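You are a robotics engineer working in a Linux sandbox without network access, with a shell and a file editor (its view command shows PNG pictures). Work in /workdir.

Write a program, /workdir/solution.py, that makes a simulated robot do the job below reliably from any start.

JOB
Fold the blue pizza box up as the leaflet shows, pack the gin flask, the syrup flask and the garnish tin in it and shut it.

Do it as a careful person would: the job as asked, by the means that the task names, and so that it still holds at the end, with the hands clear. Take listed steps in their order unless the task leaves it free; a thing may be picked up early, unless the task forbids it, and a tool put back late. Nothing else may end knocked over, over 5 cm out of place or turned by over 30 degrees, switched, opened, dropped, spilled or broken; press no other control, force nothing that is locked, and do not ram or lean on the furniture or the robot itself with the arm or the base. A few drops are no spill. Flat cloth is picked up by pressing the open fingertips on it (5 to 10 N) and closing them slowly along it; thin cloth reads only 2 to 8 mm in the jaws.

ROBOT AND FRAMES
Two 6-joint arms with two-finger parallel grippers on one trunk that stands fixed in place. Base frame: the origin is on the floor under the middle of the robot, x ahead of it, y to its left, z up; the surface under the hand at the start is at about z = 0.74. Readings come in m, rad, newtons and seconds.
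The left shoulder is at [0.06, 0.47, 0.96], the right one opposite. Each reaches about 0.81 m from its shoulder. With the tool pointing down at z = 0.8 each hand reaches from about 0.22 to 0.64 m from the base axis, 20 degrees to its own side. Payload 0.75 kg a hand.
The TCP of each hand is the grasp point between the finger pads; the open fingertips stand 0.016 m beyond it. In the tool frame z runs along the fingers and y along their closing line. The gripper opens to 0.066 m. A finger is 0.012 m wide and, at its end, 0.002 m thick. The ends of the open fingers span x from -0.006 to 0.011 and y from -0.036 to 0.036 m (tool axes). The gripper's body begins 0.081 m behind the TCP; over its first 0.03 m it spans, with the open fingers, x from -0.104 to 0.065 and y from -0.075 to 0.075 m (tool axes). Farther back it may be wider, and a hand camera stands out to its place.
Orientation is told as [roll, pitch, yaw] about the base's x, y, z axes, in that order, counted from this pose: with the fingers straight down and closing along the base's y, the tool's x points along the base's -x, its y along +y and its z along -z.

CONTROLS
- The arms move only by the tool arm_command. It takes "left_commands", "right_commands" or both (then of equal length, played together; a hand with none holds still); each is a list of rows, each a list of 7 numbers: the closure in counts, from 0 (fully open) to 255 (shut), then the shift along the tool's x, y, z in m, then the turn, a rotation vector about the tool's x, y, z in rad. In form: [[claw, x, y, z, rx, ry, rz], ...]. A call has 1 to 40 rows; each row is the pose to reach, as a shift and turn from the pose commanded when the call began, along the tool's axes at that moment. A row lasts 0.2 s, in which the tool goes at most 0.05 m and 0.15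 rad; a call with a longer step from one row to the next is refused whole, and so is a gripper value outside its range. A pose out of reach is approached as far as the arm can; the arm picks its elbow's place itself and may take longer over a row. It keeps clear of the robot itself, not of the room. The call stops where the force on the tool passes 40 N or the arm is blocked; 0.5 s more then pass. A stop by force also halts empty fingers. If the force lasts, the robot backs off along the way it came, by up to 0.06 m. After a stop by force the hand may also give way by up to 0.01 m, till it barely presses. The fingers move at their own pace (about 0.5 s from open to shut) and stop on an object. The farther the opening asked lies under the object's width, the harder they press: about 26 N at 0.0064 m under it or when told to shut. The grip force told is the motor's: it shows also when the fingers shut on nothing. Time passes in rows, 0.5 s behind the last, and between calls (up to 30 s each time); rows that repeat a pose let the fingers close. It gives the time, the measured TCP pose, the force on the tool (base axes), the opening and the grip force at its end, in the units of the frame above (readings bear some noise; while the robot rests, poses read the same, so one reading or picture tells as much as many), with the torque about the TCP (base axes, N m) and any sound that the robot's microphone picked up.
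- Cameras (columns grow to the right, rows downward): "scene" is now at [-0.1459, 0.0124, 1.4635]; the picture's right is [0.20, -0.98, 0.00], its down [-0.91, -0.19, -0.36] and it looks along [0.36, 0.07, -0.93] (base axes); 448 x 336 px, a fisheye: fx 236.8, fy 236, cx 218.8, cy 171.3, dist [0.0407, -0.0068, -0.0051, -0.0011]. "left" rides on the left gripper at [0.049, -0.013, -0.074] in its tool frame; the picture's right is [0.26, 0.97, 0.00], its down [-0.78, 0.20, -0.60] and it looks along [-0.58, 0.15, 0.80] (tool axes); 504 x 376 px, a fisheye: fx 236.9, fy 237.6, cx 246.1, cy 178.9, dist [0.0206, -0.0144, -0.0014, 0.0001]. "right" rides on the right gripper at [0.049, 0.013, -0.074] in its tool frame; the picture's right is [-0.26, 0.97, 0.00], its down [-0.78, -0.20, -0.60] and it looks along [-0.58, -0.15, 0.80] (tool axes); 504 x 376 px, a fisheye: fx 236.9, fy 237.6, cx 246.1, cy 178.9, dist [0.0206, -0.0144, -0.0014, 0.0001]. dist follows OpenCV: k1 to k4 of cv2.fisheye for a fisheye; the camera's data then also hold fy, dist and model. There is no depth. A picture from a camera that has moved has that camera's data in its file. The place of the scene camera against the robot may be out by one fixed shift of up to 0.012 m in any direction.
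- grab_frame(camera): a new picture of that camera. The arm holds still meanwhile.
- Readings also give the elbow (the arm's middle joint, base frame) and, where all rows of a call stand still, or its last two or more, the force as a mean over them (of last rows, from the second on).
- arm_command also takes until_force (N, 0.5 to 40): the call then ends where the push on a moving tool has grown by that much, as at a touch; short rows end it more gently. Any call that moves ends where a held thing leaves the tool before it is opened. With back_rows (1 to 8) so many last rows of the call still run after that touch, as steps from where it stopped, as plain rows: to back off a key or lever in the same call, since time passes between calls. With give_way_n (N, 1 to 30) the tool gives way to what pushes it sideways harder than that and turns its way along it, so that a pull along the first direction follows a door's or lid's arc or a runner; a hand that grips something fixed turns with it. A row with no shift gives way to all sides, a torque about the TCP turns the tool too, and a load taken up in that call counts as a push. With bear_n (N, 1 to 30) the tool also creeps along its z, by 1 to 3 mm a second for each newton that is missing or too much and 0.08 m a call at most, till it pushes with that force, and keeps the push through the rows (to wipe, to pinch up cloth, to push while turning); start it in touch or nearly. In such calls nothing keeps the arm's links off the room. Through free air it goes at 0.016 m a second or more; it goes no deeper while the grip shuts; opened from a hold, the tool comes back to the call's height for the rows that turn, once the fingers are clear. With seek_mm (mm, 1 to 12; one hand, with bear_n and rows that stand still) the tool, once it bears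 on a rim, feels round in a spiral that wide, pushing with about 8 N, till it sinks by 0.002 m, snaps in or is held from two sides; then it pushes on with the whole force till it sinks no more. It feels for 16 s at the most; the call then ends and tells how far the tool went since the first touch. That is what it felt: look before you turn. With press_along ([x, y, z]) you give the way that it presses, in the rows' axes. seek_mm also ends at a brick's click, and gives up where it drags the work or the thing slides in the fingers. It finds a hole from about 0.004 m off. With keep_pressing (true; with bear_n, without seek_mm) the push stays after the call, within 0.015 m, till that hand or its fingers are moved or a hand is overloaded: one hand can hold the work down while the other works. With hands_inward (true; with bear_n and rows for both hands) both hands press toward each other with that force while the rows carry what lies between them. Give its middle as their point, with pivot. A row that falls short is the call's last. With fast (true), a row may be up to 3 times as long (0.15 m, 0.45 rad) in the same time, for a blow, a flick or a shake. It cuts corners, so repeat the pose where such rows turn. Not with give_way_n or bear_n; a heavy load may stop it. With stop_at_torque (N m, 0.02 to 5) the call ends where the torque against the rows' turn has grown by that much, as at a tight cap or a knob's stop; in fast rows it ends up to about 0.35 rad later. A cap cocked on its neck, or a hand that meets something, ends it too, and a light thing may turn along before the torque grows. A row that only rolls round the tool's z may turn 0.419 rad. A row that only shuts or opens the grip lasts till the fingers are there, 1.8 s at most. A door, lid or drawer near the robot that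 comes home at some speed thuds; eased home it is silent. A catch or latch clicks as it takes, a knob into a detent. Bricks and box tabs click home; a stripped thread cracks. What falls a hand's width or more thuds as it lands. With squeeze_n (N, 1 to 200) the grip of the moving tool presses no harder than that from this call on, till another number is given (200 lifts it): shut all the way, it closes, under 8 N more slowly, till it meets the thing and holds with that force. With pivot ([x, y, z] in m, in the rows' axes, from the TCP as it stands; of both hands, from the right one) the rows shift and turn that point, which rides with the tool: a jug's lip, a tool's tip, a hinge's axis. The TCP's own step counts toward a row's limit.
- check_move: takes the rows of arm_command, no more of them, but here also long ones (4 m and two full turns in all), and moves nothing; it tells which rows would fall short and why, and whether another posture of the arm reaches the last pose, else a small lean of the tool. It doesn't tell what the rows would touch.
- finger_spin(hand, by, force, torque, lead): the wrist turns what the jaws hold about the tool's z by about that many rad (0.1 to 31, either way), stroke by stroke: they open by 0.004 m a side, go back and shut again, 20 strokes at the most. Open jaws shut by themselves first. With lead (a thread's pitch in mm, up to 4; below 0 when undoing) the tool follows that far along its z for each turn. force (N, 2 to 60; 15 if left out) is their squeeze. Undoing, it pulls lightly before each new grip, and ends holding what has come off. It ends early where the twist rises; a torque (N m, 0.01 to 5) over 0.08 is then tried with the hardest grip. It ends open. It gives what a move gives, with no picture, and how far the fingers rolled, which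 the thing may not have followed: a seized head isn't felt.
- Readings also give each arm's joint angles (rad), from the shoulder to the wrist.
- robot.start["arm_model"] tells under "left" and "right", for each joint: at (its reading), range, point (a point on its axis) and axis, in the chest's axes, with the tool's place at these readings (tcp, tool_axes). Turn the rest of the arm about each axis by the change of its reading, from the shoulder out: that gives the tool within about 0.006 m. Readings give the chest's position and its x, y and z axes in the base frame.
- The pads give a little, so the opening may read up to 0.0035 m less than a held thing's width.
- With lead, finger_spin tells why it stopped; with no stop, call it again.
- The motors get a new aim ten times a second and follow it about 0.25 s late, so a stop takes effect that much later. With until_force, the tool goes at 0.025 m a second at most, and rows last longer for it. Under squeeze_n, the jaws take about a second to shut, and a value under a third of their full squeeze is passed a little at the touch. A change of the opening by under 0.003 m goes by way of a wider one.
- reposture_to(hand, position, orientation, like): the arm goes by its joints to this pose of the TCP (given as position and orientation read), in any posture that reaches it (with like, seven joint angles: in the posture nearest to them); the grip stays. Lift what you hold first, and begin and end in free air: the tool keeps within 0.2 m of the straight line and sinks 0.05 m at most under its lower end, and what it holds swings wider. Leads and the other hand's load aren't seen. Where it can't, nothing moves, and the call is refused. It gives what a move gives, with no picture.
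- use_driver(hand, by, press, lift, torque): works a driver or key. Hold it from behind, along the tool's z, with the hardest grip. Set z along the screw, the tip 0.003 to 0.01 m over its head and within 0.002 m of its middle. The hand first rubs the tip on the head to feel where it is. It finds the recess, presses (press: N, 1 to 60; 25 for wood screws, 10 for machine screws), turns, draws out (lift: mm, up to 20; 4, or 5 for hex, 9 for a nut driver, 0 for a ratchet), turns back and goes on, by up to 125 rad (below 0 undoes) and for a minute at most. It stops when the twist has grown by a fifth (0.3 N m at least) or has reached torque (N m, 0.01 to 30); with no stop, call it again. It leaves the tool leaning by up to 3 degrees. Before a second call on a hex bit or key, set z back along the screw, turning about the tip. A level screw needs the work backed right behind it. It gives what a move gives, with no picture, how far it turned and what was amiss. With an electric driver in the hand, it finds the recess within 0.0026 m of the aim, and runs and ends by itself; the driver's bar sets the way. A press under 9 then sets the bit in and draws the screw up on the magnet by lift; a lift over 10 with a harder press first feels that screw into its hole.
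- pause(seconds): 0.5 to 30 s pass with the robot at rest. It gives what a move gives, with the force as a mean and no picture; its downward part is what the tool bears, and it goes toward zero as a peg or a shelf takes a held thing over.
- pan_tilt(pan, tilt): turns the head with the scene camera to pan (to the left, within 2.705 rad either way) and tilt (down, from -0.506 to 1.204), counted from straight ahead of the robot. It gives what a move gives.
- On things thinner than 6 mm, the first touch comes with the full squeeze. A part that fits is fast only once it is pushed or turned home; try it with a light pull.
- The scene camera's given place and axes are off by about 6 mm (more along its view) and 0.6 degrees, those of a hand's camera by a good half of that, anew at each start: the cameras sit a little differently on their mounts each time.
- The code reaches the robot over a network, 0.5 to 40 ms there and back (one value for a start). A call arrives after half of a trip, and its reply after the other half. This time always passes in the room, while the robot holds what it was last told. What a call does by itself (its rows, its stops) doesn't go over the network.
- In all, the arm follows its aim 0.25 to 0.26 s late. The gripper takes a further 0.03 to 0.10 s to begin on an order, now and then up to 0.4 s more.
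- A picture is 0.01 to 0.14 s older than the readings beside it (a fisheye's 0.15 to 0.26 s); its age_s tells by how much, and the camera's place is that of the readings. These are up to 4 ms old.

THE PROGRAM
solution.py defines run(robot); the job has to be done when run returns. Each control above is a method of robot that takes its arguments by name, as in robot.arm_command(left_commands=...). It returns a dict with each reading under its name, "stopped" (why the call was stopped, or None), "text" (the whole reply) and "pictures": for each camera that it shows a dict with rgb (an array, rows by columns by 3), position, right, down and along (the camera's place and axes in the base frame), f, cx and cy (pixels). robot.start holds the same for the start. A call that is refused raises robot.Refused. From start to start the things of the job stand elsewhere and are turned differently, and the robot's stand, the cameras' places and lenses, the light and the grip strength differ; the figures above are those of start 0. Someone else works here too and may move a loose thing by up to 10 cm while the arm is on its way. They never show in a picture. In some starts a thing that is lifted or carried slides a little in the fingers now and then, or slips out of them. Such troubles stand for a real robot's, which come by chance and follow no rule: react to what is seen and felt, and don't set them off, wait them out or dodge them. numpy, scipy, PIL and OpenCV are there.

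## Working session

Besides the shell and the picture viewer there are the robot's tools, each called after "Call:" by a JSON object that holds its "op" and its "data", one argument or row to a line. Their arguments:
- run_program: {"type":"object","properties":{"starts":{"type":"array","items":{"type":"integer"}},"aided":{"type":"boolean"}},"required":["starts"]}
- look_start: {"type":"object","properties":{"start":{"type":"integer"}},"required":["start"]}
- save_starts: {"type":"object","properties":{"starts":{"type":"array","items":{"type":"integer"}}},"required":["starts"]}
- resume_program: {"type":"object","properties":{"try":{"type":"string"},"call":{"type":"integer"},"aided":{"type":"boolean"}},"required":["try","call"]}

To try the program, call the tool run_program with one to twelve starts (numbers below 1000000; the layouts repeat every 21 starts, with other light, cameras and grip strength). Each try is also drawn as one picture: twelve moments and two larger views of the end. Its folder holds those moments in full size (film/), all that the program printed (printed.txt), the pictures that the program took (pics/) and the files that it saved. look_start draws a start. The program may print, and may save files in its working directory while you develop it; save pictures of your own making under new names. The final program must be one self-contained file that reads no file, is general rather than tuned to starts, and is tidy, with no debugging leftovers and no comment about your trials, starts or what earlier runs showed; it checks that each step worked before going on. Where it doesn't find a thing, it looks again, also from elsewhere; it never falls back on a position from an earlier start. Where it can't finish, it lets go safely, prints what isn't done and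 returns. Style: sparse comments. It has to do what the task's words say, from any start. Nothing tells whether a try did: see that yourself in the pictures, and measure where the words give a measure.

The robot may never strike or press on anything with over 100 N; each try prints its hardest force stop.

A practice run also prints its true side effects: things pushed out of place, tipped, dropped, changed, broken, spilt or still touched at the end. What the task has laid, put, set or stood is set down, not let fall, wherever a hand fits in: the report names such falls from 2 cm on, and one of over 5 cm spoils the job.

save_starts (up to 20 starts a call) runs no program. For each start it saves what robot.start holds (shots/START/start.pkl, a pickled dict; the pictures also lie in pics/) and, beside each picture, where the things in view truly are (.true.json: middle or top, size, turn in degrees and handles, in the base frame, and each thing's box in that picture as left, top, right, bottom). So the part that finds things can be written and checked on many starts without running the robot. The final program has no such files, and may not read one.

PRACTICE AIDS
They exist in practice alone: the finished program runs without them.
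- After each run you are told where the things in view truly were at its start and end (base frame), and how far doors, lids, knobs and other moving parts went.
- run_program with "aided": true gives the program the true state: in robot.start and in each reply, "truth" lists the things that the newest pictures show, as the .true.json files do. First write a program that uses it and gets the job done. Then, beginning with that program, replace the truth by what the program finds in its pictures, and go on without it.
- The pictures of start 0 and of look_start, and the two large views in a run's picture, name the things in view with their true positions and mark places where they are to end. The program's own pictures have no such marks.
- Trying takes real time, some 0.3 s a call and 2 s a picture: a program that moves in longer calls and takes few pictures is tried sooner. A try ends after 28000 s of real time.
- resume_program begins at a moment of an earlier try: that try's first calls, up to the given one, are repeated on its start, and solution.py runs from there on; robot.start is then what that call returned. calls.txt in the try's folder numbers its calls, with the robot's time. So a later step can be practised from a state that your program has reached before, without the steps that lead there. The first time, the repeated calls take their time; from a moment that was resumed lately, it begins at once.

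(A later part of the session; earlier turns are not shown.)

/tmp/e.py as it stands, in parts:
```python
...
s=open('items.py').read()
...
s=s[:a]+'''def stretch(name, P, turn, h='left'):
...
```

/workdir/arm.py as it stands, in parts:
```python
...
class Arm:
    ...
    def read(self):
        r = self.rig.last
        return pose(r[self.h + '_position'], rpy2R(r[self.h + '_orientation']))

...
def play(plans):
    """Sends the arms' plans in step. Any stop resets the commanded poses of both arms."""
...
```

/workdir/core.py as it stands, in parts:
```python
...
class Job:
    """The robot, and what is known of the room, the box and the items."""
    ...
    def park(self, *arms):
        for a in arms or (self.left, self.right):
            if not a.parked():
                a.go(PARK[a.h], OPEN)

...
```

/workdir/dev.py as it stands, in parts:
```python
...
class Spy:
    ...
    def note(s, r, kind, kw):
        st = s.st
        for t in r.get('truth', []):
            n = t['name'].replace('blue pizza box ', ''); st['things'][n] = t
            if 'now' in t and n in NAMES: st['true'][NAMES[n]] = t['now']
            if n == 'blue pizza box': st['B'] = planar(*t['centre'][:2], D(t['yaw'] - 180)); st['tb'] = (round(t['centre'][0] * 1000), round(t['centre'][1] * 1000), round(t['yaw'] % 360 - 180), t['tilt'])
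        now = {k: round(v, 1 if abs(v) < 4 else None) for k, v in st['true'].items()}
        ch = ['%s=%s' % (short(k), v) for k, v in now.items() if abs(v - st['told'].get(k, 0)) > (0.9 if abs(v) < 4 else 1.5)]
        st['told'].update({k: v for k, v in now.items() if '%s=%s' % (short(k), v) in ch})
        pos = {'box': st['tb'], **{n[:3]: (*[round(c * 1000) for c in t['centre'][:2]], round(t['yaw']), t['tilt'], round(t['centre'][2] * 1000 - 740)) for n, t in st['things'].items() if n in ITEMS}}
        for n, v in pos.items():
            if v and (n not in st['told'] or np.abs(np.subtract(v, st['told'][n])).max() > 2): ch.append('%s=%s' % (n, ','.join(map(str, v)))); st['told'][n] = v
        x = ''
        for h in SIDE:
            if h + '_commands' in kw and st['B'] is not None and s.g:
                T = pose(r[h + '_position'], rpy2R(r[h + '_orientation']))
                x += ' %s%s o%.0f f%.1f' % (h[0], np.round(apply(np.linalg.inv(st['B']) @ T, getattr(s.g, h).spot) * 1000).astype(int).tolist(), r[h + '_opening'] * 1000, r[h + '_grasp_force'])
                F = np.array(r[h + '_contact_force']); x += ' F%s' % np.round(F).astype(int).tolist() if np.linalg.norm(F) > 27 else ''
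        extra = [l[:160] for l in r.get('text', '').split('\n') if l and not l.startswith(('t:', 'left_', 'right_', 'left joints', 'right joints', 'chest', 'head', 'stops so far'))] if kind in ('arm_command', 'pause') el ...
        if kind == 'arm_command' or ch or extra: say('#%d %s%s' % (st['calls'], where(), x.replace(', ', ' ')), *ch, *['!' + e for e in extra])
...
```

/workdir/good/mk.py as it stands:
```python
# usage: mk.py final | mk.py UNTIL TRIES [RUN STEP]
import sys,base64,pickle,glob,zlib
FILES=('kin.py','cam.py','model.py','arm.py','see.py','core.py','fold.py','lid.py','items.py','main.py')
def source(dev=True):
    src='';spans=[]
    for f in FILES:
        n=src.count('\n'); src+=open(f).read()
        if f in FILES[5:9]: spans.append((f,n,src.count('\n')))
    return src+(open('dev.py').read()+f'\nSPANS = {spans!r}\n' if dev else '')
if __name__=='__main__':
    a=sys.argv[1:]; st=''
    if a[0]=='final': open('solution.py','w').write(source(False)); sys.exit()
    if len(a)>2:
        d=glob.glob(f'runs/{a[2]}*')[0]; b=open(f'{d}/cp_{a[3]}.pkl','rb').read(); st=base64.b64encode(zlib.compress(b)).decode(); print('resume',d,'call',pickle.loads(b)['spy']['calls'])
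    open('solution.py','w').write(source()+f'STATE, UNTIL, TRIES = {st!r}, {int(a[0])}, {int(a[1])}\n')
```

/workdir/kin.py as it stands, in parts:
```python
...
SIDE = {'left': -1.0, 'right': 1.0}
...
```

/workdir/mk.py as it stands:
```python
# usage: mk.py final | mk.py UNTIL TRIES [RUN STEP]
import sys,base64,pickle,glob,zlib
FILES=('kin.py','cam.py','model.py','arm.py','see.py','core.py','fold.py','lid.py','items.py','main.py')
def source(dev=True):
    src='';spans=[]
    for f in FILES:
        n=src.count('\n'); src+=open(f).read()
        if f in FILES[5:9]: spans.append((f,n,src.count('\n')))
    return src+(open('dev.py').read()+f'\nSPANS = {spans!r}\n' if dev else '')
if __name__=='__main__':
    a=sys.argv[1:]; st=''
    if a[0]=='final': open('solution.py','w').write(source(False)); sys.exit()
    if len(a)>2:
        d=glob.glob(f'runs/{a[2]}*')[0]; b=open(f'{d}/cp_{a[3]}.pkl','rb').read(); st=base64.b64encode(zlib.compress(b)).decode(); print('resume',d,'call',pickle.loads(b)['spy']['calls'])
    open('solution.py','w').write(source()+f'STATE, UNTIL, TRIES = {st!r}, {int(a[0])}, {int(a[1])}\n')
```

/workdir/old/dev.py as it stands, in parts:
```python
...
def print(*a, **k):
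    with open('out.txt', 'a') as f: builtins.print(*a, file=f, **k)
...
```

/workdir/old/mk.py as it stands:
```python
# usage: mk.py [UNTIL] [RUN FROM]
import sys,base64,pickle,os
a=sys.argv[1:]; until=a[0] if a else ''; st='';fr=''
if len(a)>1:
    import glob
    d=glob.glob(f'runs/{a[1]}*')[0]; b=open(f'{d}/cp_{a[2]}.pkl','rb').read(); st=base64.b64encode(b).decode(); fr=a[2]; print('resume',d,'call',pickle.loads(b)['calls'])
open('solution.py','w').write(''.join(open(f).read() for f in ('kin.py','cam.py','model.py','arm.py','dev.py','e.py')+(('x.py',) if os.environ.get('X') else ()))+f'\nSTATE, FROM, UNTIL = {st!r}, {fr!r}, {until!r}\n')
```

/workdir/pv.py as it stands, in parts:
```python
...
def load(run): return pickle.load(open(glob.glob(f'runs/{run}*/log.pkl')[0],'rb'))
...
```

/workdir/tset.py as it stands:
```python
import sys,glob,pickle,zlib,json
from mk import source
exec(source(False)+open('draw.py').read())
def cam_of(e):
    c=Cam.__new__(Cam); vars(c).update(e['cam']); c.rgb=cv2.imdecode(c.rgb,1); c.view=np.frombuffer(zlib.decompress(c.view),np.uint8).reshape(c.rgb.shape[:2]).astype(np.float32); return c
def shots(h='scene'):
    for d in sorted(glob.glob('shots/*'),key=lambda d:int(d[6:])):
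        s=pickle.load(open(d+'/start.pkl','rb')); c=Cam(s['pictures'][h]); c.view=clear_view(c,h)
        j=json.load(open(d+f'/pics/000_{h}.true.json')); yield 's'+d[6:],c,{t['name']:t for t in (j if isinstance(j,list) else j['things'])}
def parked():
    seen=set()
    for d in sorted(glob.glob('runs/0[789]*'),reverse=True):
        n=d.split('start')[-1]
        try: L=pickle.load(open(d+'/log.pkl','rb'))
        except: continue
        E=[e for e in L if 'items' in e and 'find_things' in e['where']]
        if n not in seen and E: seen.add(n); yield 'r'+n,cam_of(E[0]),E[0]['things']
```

View /workdir/runs/087_start39/film.png

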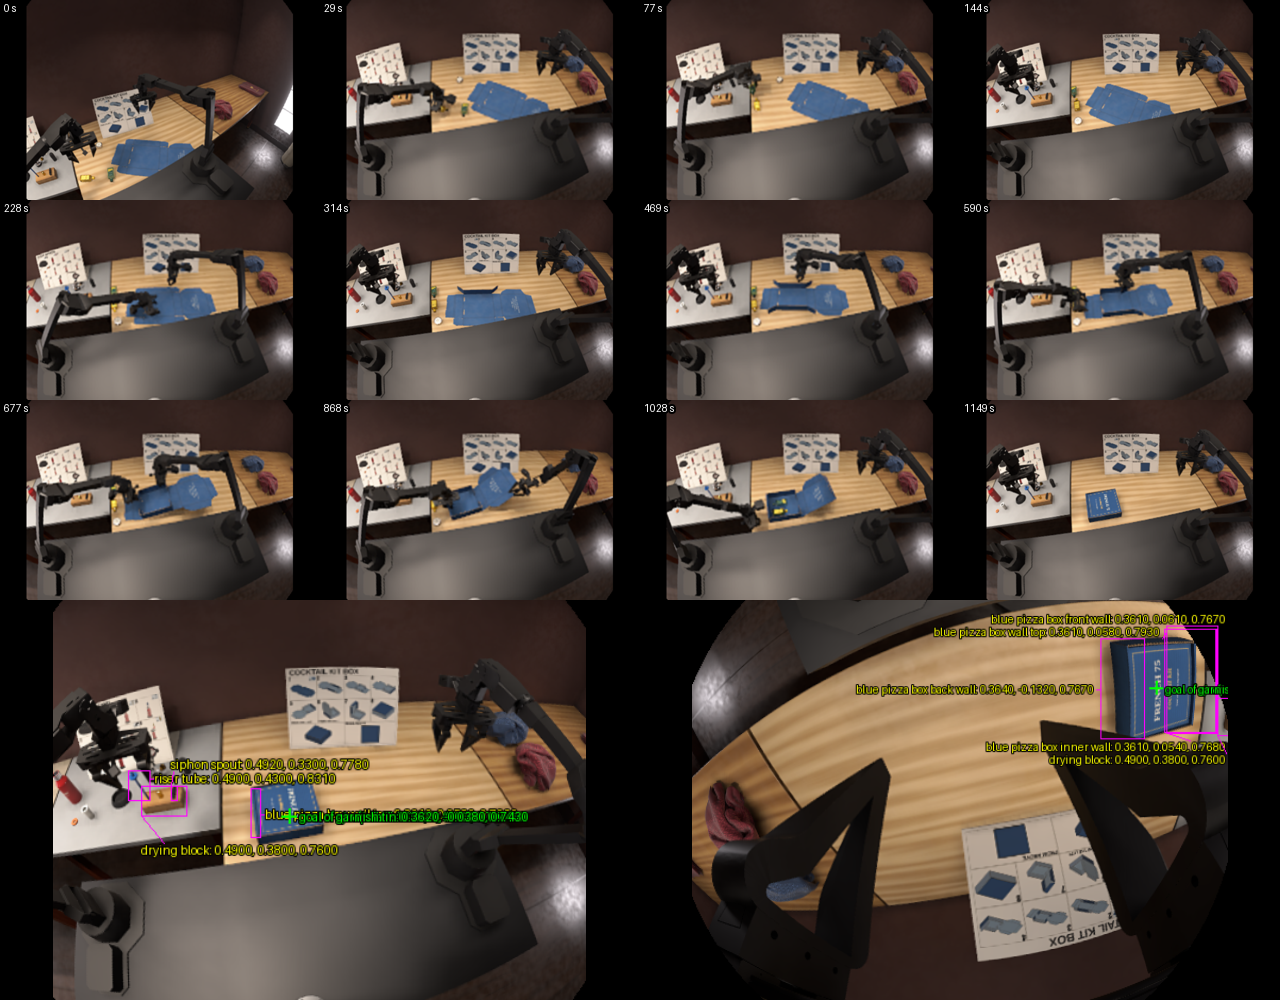

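```bash
cd /workdir && cp kin.py cam.py model.py arm.py see.py core.py fold.py lid.py items.py main.py good/ && python3 mk.py final && cat kin.py model.py && python3 - <<'E'
import ast,collections,re
src=open('solution.py').read(); t=ast.parse(src)
names=collections.Counter(n.id for n in ast.walk(t) if isinstance(n,ast.Name) and isinstance(n.ctx,ast.Load))
attrs=collections.Counter(n.attr for n in ast.walk(t) if isinstance(n,ast.Attribute) and isinstance(n.ctx,ast.Load))
for n in ast.walk(t):
    if isinstance(n,(ast.FunctionDef,ast.ClassDef)) and not names[n.name] and not attrs[n.name] and not n.name.startswith('__'): print('unused def',n.name)
    if isinstance(n,ast.alias) and not names[(n.asname or n.name)]: print('unused import',n.name)
    if isinstance(n,ast.Attribute) and isinstance(n.ctx,ast.Store) and not attrs[n.attr]: print('unused attr',n.attr)
    if isinstance(n,ast.FunctionDef):
        loads={m.id for m in ast.walk(n) if isinstance(m,ast.Name) and isinstance(m.ctx,ast.Load)}
        for m in ast.walk(n):
            if isinstance(m,ast.Name) and isinstance(m.ctx,ast.Store) and m.id not in loads and m.id!='_': print('unused local',n.name,m.id)
        for a in n.args.args:
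            if a.arg not in loads and a.arg!='self': print('unused arg',n.name,a.arg)
for n in t.body:
    if isinstance(n,ast.Assign):
        for m in ast.walk(n):
            if isinstance(m,ast.Name) and isinstance(m.ctx,ast.Store) and not names[m.id] and m.id!='_': print('unused global',m.id)
print(len(src.splitlines()),'lines; longest',max(map(len,src.splitlines())), sum(len(l)>140 for l in src.splitlines()))
print([l for l in src.splitlines() if '#' in l or 'print(' in l or 'open(' in l or 'truth' in l])
E
```

```text
"""Folds the pizza box from its flat blank, packs the two flasks and the tin in it, and shuts it."""
import contextlib
import copy
import functools
import itertools
import math
import re

import cv2
import numpy as np
from numpy.lib.stride_tricks import sliding_window_view
from scipy.ndimage import gaussian_filter1d, maximum_filter1d
from scipy.optimize import least_squares
from scipy.spatial.transform import Rotation as Rot

D = math.radians
R0 = np.diag([-1.0, 1.0, -1.0])
SIDE = {'left': -1.0, 'right': 1.0}
L1, L2, L3, A1 = 0.3059, 0.3, 0.1998, 0.1963


def Rx(a):
    c, s = math.cos(a), math.sin(a)
    return np.array([[1, 0, 0], [0, c, -s], [0, s, c]])


def Ry(a):
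    c, s = math.cos(a), math.sin(a)
    return np.array([[c, 0, s], [0, 1, 0], [-s, 0, c]])


def Rz(a):
    c, s = math.cos(a), math.sin(a)
    return np.array([[c, -s, 0], [s, c, 0], [0, 0, 1]])


def rpy2R(o):
    return Rz(o[2]) @ Ry(o[1]) @ Rx(o[0]) @ R0


def logR(R):
    return Rot.from_matrix(R).as_rotvec()


def expR(v):
    return Rot.from_rotvec(v).as_matrix()


def shoulder(h):
    return np.array([0.06, -0.47 * SIDE[h], 0.96])


def fk(h, q, jac=False):
    s = SIDE[h]
    S = shoulder(h)
    Ra = Rz(s * q[0])
    E = S + Ra @ Ry(q[1] + A1) @ [0, 0, L1]
    Rf = Ra @ Ry(q[1] + q[2])
    W = E + Rf[:, 2] * L2
    Rg = Rf @ Rz(s * q[3])
    R = Rg @ Ry(q[4]) @ Rz(s * q[5])
    p = W + R[:, 2] * L3
    if not jac:
        return pose(p, R)
    ax = [np.array([0, 0, s]), Ra[:, 1], Ra[:, 1], s * Rf[:, 2], Rg[:, 1], s * R[:, 2]]
    pt = [S, S, E, W, W, W]
    return R, np.array([np.r_[np.cross(a, p - o), a] for a, o in zip(ax, pt)]).T


def ik(h, T, near=None):
    s, R = SIDE[h], T[:3, :3]
    w = T[:3, 3] - R[:, 2] * L3 - shoulder(h)
    d = np.linalg.norm(w)
    if d > L1 + L2 - 1e-4:
        return None
    head = math.atan2(w[1], w[0])
    lean = math.atan2(math.hypot(w[0], w[1]), w[2])
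    a = math.acos((L1 * L1 + d * d - L2 * L2) / (2 * L1 * d))
    b = math.acos((L2 * L2 + d * d - L1 * L1) / (2 * L2 * d))
    q2 = lean - a - A1
    q3 = lean + b - q2
    M = (Rz(head) @ Ry(q2 + q3)).T @ R
    q5 = math.acos(np.clip(M[2, 2], -1, 1))
    q4 = math.atan2(M[1, 2], M[0, 2])
    q6 = math.atan2(M[2, 1], -M[2, 0])
    q = np.array([s * head, q2, q3, s * q4, q5, s * q6])
    if near is not None:
        wrap = lambda x: (x + math.pi) % (2 * math.pi) - math.pi
        alt = q * [1, 1, 1, 1, -1, 1] + [0, 0, 0, math.pi, 0, math.pi]
        cands = [near + wrap(c - near) for c in (q, alt)]
        q = min(cands, key=lambda c: np.abs(c - near).sum())
    return q


def q6(r, h):
    return np.delete(np.array(r[h + '_joint angles']), 2)


def cos(degrees):
    return math.cos(D(degrees))


def sin(degrees):
    return math.sin(D(degrees))


def pose(p, R=np.eye(3)):
    T = np.eye(4)
    T[:3, :3], T[:3, 3] = R, p
    return T


def apply(T, P):
    return np.asarray(P, float) @ T[:3, :3].T + T[:3, 3]


def mirrored(half):
    return half + [(-x, y) for x, y in half[::-1]]


def make_panels():
    """Panel name -> (parent, hinge point, outward way, outline) of the flat blank, in mm."""
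    out = {'base': (None, (0, 0), (0, 1), mirrored([(91.5, -96.5), (91.5, 96.5)]))}
    out['front'] = ('base', (0, 96.5), (0, 1), mirrored([(92.3, 96.5), (92.3, 147.6)]))
    out['top'] = ('front', (0, 147.6), (0, 1), mirrored([(90, 147.6), (90, 154.3)]))
    out['inner'] = ('top', (0, 154.3), (0, 1), mirrored([(88.3, 154.3), (86.3, 202)]))
    out['back'] = ('base', (0, -96.5), (0, -1), mirrored([(91, -147.6), (91, -96.5)]))
    out['lid'] = ('back', (0, -147.6), (0, -1), mirrored([(86.8, -330.8), (86.8, -147.6)]))
    out['flap'] = ('lid', (0, -330.8), (0, -1), mirrored([(69.4, -372), (81.4, -330.8)]))
    wing = [(86.8, -323), (128.7, -305.7), (128.7, -199.5), (119.8, -182), (112.7, -171), (105, -162), (97, -156.5), (86.8, -153)]
    for s in (1, -1):
        flip = lambda pts: [(s * x, y) for x, y in pts][::s]
        out['side', s] = ('base', (91.5 * s, 0), (s, 0), flip([(91.5, -93.2), (142.8, -93.2), (142.8, 93.2), (91.5, 93.2)]))
        out['wing', s] = ('lid', (86.8 * s, 0), (s, 0), flip(wing))
        for e, top, end in ((1, 141.2, 151.7), (-1, 140.3, 151.0)):
            ear = [(95, 93.2), (top, 93.2), (top, 131.3), (top - 9.7, end), (95, end)]
            out['ear', s, e] = (('side', s), (0, 93.2 * e), (0, e), flip([(x, e * y) for x, y in ear][::e]))
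    return out


PANELS = make_panels()
CARD = 0.003


def panel_frames(angles):
    F = {}
    for name, (parent, at, way, _) in PANELS.items():
        if parent is None:
            F[name] = np.eye(4)
            continue
        c, s = cos(angles.get(name, 0)), sin(angles.get(name, 0))
        u, v = way
        R = np.array([[v * v + u * u * c, 0, -u * s], [0, u * u + v * v * c, -v * s], [u * s, v * s, c]])
        o = np.array([at[0] / 1000, at[1] / 1000, CARD / 2])
        F[name] = F[parent] @ pose(o - R @ o, R)
    return F


class Prism:
    """A convex outline (mm, anticlockwise) between two heights, with a shade for each face: 1 coloured, -1 not."""

    def __init__(self, part, outline, low, high, shades, rims):
        self.part = part
        pts = np.array(outline, float) / 1000
        way = np.roll(pts, -1, 0) - pts
        length = np.linalg.norm(way, axis=1)
        out = np.c_[way[:, 1], -way[:, 0], 0 * length] / length[:, None]
        self.normals = np.vstack([out, [0, 0, 1], [0, 0, -1]]).astype(np.float32)
        self.offsets = np.r_[(out[:, :2] * pts).sum(1), high / 1000, -low / 1000].astype(np.float32)
        self.shades = np.array(shades, np.float32)
        self.corners = np.array([[*p, z / 1000] for p in pts for z in (low, high)])
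        marks = [(*(p + w * (k + 0.5) / n), z / 1000, *w / d * 0.003, 0)
                 for z in rims for p, w, d in zip(pts, way, length) for n in [max(1, round(d / 0.003))] for k in range(n)]
        self.marks, self.ways = np.array(marks)[:, :3], np.array(marks)[:, 3:]

    def hit(self, M, eye, rays):
        normals = (self.normals @ M[:3, :3].T).astype(np.float32)
        slope = normals @ rays.T
        t = (self.offsets - normals @ (eye - M[:3, 3]).astype(np.float32))[:, None] / (slope + 1e-9)
        enter = np.where(slope < 0, t, -1)
        near = enter.max(0)
        return np.where((near > 0) & (near < np.where(slope < 0, 9, t).min(0)), near, 9), self.shades[enter.argmax(0)]


def box_prisms():
    out = []
    for name, (_, _, _, pts) in PANELS.items():
        folds = [v[1:3] for k, v in PANELS.items() if name == v[0] or name == k != 'base']
        folded = lambda a, b: any(np.abs((np.array([a, b]) - at) @ way).max() < 0.5 for at, way in folds)
        out.append(Prism(name, pts, 0, 3, [1 if folded(a, b) else -1 for a, b in zip(pts, pts[1:] + pts[:1])] + [1, 1], [1.5]))
    for x in (-50.5, 50.5):
        out.append(Prism('inner', [(x - 19, 202), (x + 19, 202), (x + 16, 205), (x - 16, 205)], 0, 3, [-1] * 4 + [1, 1], [1.5]))
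        out.append(Prism('base', [(x - 17, 86), (x + 17, 86), (x + 17, 90), (x - 17, 90)], 2.9, 3.1, [-1] * 6, [3]))
    return out


BOX = box_prisms()


MOUNT = np.array([[-0.2559, -0.7757, -0.5769], [0.9667, -0.2054, -0.1527], [0.0, -0.5967, 0.8024]])
TIP = [(8.6, 33, 16), (-1.6, 33, 16), (1.95, 8.9, -14.0), (-3.2, 0.0, -16.0)]


def mount_guess(h):
    s = SIDE[h]
    return pose([0.0486, 0.0129 * s, -0.074], MOUNT * [[s, 1, 1], [1, s, s], [s, 1, 1]])


def fit_mount(h, pics):
    """Places the hand's camera in the tool frame so that the open fingertips lie where it sees them."""
    M = mount_guess(h)
    cam = Cam(pics[0])
    cam.p, cam.R = M[:3, 3].copy(), M[:3, :3]
    g = cv2.GaussianBlur(np.max([np.asarray(p['rgb']).max(2) for p in pics], 0).astype(np.float32), (0, 0), 0.6)
    a, b = np.array(TIP[0]), np.array(TIP[1])
    lines = [(a + TIP[2], a), (a, b), (b, b + TIP[3])]
    P = np.array([u + (v - u) * k for u, v in lines for k in np.linspace(0.12, 0.88, 10)])
    T = np.repeat([v - u for u, v in lines], 10, 0)
    P, T = np.r_[P, P * [1, -1, 1]] / 1000, np.r_[T, T * [1, -1, 1]] * 1e-5
    t = cam.project(P + T) - cam.project(P)
    n = np.c_[-t[:, 1], t[:, 0]] / np.linalg.norm(t, axis=1)[:, None] * np.repeat([1, -1], 30)[:, None]
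    grid = np.stack(np.meshgrid(*[np.arange(-10, 10.1, 1.0)] * 2, np.arange(-12, 12.1, 1.5)), -1).reshape(-1, 3) / 1000
    uv = cam.project(P[None] - grid[:, None])
    dark, light = sample(g, uv - 2.5 * n), sample(g, uv + 2.5 * n)
    x = grid[np.clip((light - dark) / (dark + 15), -1, 1.5).mean(1).argmax()]
    s, k = np.arange(-6, 6.01, 0.5), np.arange(len(P))
    uv = cam.project(P - x)
    V = sample(g, uv[:, None] + n[:, None] * s[None, :, None])
    i = np.argmax(V[:, 8:-4] - V[:, 4:-8], 1)
    prof = V[k[:, None], i[:, None] + np.arange(13)]
    lo, hi = prof[:, :2].mean(1), prof[:, -2:].mean(1)
    U = uv + n * (s[i] - 0.25 + 0.5 * np.clip((hi[:, None] - prof) / (hi - lo + 1e-6)[:, None], 0, 1).sum(1))[:, None]
    ok = hi - lo > 25
    fit = least_squares(lambda x: np.r_[((cam.project(P - x) - U) * n).sum(1)[ok], x / 0.01], x, loss='cauchy', f_scale=0.6, x_scale=0.001)
    M[:3, 3] += fit.x
    return M
unused local together plan
unused local together plan
unused def run
1857 lines; longest 156 11
["            # Card that brushes the jaws counts as a lost load, and the joints' friction as force, so the move goes on.", 'def footprint(outline, T):', '    shape = paint([footprint(FLASK[:2] + FLASK[6:], here), footprint(FLASK[2:6], here)])', '            body = paint([footprint(FLASK, planar(x, y, turn))])', '    x, y, _, score = best_match(pale, paint([footprint(DISC, here)]), here[:3, 3], [0], table & within, 4)', '                H = np.maximum(H, np.float32(0.027 * paint([footprint(ITEMS[name], T)])))', '    # An ear that stands out would meet the rising wall edge on.', '    shapes = box_shapes(station(FRONT_PLACE), folded) + [footprint([(-35, 0), (5, 0), (5, 232), (-35, 232)], station(FRONT_PLACE))]', '    others = paint([footprint(ITEMS[k], T) for k, T in g.items.items()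 if k != name], 0.025)', '        shape = paint([footprint(ITEMS[name], planar(0.4, 0, D(turn)))])[y - 18:y + 19, x - 18:x + 19]', '    return (paint([footprint(ITEMS[name], g.items[name])]) & workspace(g)).sum() > 12', '    x, y, _ = footprint(ITEMS[name], np.linalg.inv(g.B) @ g.items[name]).T', "            print('Not done: %s (%s).' % (', '.join(what for what, _, _ in STEPS[k:]), trouble))", "    print('The box is folded, packed and shut.')"]
```

```bash
cd /workdir && cat > t3.py <<'E'
from tset import *
class Fake:
    Refused=KeyError
    def __init__(s,st): s.start=st
G=play.__globals__
out=[]
for d in sorted(glob.glob('shots/*'),key=lambda d:int(d[6:])):
    st=pickle.load(open(d+'/start.pkl','rb')); g=Job(Fake(st)); W={}
    G['play']=lambda plans: [W.setdefault(a.h,[]).extend(C for C,_ in p) for a,p in plans.items()]
    try: g.park()
    except Exception as e: print(d,'ERR',repr(e)); continue
    msg=d[6:]
    for h in SIDE:
        P=np.array([C[:3,3] for C in W[h]]); p0=np.array(st[h+'_position'])
        msg+='  %s %s o%s zmin%+.3f xmax%+.3f'%(h[0],p0.round(2),np.round(st[h+'_orientation'],1),P[:,2].min()-p0[2],P[:,0].max()-p0[0])
        out.append([*p0,P[:,2].min()-p0[2],P[:,0].max()-p0[0],*st[h+'_orientation']])
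    if int(d[6:])in(0,20,125,146,104): print(msg)
o=np.array(out); np.set_printoptions(precision=2,suppress=True)
for k in 0,1: print(o[k::2].min(0),o[k::2].max(0))
E
python3 t3.py
```

```text
0  l [0.33 0.12 1.05] o[0. 0. 0.] zmin+0.006 xmax+0.000  r [ 0.39 -0.14  0.97] o[-0.  0.  0.] zmin+0.006 xmax+0.001
20  l [0.35 0.06 0.97] o[0. 0. 0.] zmin+0.006 xmax+0.001  r [ 0.37 -0.38  1.  ] o[-0.  0.  0.] zmin+0.004 xmax+0.001
104  l [0.35 0.02 1.01] o[ 0.  0. -0.] zmin+0.007 xmax+0.001  r [ 0.39 -0.33  1.06] o[-0.  0.  0.] zmin+0.004 xmax+0.001
125  l [0.35 0.   0.97] o[ 0.  0. -0.] zmin+0.007 xmax+0.002  r [ 0.39 -0.37  1.03] o[-0.  0.  0.] zmin+0.004 xmax+0.001
146  l [0.39 0.62 0.93] o[-0.  0.  0.] zmin+0.004 xmax+0.022  r [ 0.33 -0.3   1.01] o[-0.  0.  0.] zmin+0.004 xmax+0.001
[ 0.26 -0.    0.93  0.   -0.   -0.01  0.01 -0.  ] [0.47 0.62 1.08 0.02 0.02 0.01 0.03 0.  ]
[ 0.27 -0.4   0.97  0.    0.   -0.01  0.    0.  ] [ 0.46 -0.07  1.08  0.01  0.04 -0.    0.01  0.  ]
```

```bash
cd /workdir && awk 'length>135 {print FILENAME":"FNR": "$0}' kin.py cam.py model.py arm.py see.py core.py fold.py lid.py items.py main.py; grep -n "room" dry.py
```

```text
model.py:138:     fit = least_squares(lambda x: np.r_[((cam.project(P - x) - U) * n).sum(1)[ok], x / 0.01], x, loss='cauchy', f_scale=0.6, x_scale=0.001)
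see.py:127:             return place, twist(v[3:9], about) @ place, {**angles, **{k: angles.get(k, 0) + math.degrees(a) for k, a in zip(free, v[9:])}}
see.py:205:     flask = fold((lime - 0.17) / 0.12, (-0.05 - v) / 0.1, (top - 3.3) / 0.3, np.maximum((245 - rgb[..., 0]) / 8, (-0.04 - grey) / 0.08))
see.py:207:     wood = np.maximum(fold((0.14 - grey) / 0.05, (0.13 - np.abs(lime)) / 0.05, (light + 0.8) / 0.2), fold(rgb[..., 1] - 245, 225 - rgb[..., 2]))
see.py:221:     paper = (from_above(cam, np.maximum(tone['pale'], blueness(cam.rgb) - 0.5), 0) > 0) & (GRID[..., 0] > 0.45) & top.any(0) & ~paint(blank, 0.02)
see.py:278: FINGER = np.array([(x, y, 16 - s) for s in (0, 12, 24, 36, 48) for x in (-4 - s / 8, 3.5, 10 + s / 8) for y in (0, 1.5 + 0.31 * s, 3 + 0.62 * s)]) / 1000
fold.py:3: FLAT, NEAR_PLACE, EAR_PLACE, FRONT_PLACE, LID_PLACE = (0.36, -0.14, -5), (0.415, -0.115, -8), (0.36, -0.125, 0), (0.36, -0.108, 3), (0.36, -0.035, 0)
fold.py:37:         free = all(clearance(H, up(0.008) @ T, OPEN) > 0 and g.table[spots(apply(T, [[0, 0.04, 0], [0, -0.04, 0]]))].all() for T in ends)
fold.py:155:         for t, lean, deep, push, lift in (2, 12, 0, 10, 0), (6, 18, 0, 10, 1), (12, 20, 0, 10, 2), (20, 20, 0, 10, 1), (32, 18, 1, 9, 0), (45, 12, 3, 7, 0):
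fold.py:236:         P = lambda t, z=low: B @ pose([0.0915 * s, 0.0932 * e, 0], Rz(D(t * s * e))) @ hand([0, r * e, z], aim(0 if s * e > 0 else 180, 0, lean(t)))
fold.py:268:     a.move(H(60, 8, -3, -16), H(72, 8, 0, -16), H(85, 8, 1, -16, 22), H(95, 8, 1, -16, 14), opening=[0.06, 0.06, 0.044, 0.028], push=F(3, 0), step=0.006)
lid.py:45:     arc = lambda t, r=208: A @ hand([0, -96.5 - r * cos(t), r * sin(t)], axes([0, sin(t - 14), cos(t - 14)], [0, cos(t - 14), -sin(t - 14)]), -33)
lid.py:69:     P = lambda t, slack=0, out=0: B @ panel_frames({**g.angles, part: t})[part] @ hand([112 * s, -313, 1.5] + (20 - out) * z, R @ Rz(-s * D(slack)))
lid.py:112:     P = lambda s, z, width, tilt=0: lid() @ hand([0, -330.8 + s, z], axes([0, -sin(tilt), cos(tilt)], [0, cos(tilt), sin(tilt)]), -width / 2)
lid.py:122:     a.move(P(5, -12, 44, 20), P(18, -9, 40, 20), P(30, -2, 32, 15), P(42, 3, 26, 8), opening=[0.044, 0.04, 0.032, 0.026], step=0.004, push=lid()[:3, 1] * 4)
items.py:138:         fits = (cv2.filter2D(blocked, -1, np.float32(shape)) < 0.5) & (GRID > [0.27, -0.15]).all(2) & (stretch(name, GRID, turn, a.h) < 0)
main.py:31:     *[('pack the ' + name, lambda g, name=name: name in g.laid and inside(g, name), lambda g, name=name: pack(g, name)) for name in ITEMS],
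22:    d=np.linalg.norm(T[:3,3]-T[:3,2]*L3-shoulder(a.h)); c=clearance(g.room-(g.room<.001),T,OPEN*(1-a.grip/255))
24:    if c<0: warn[w+' room']=min(warn.get(w+' room',0),round(c*1000))
40:    else: st=pickle.load(open('runs/080_start20/cp_1.pkl','rb')); g.table,g.room=st['table'],st['room']
```

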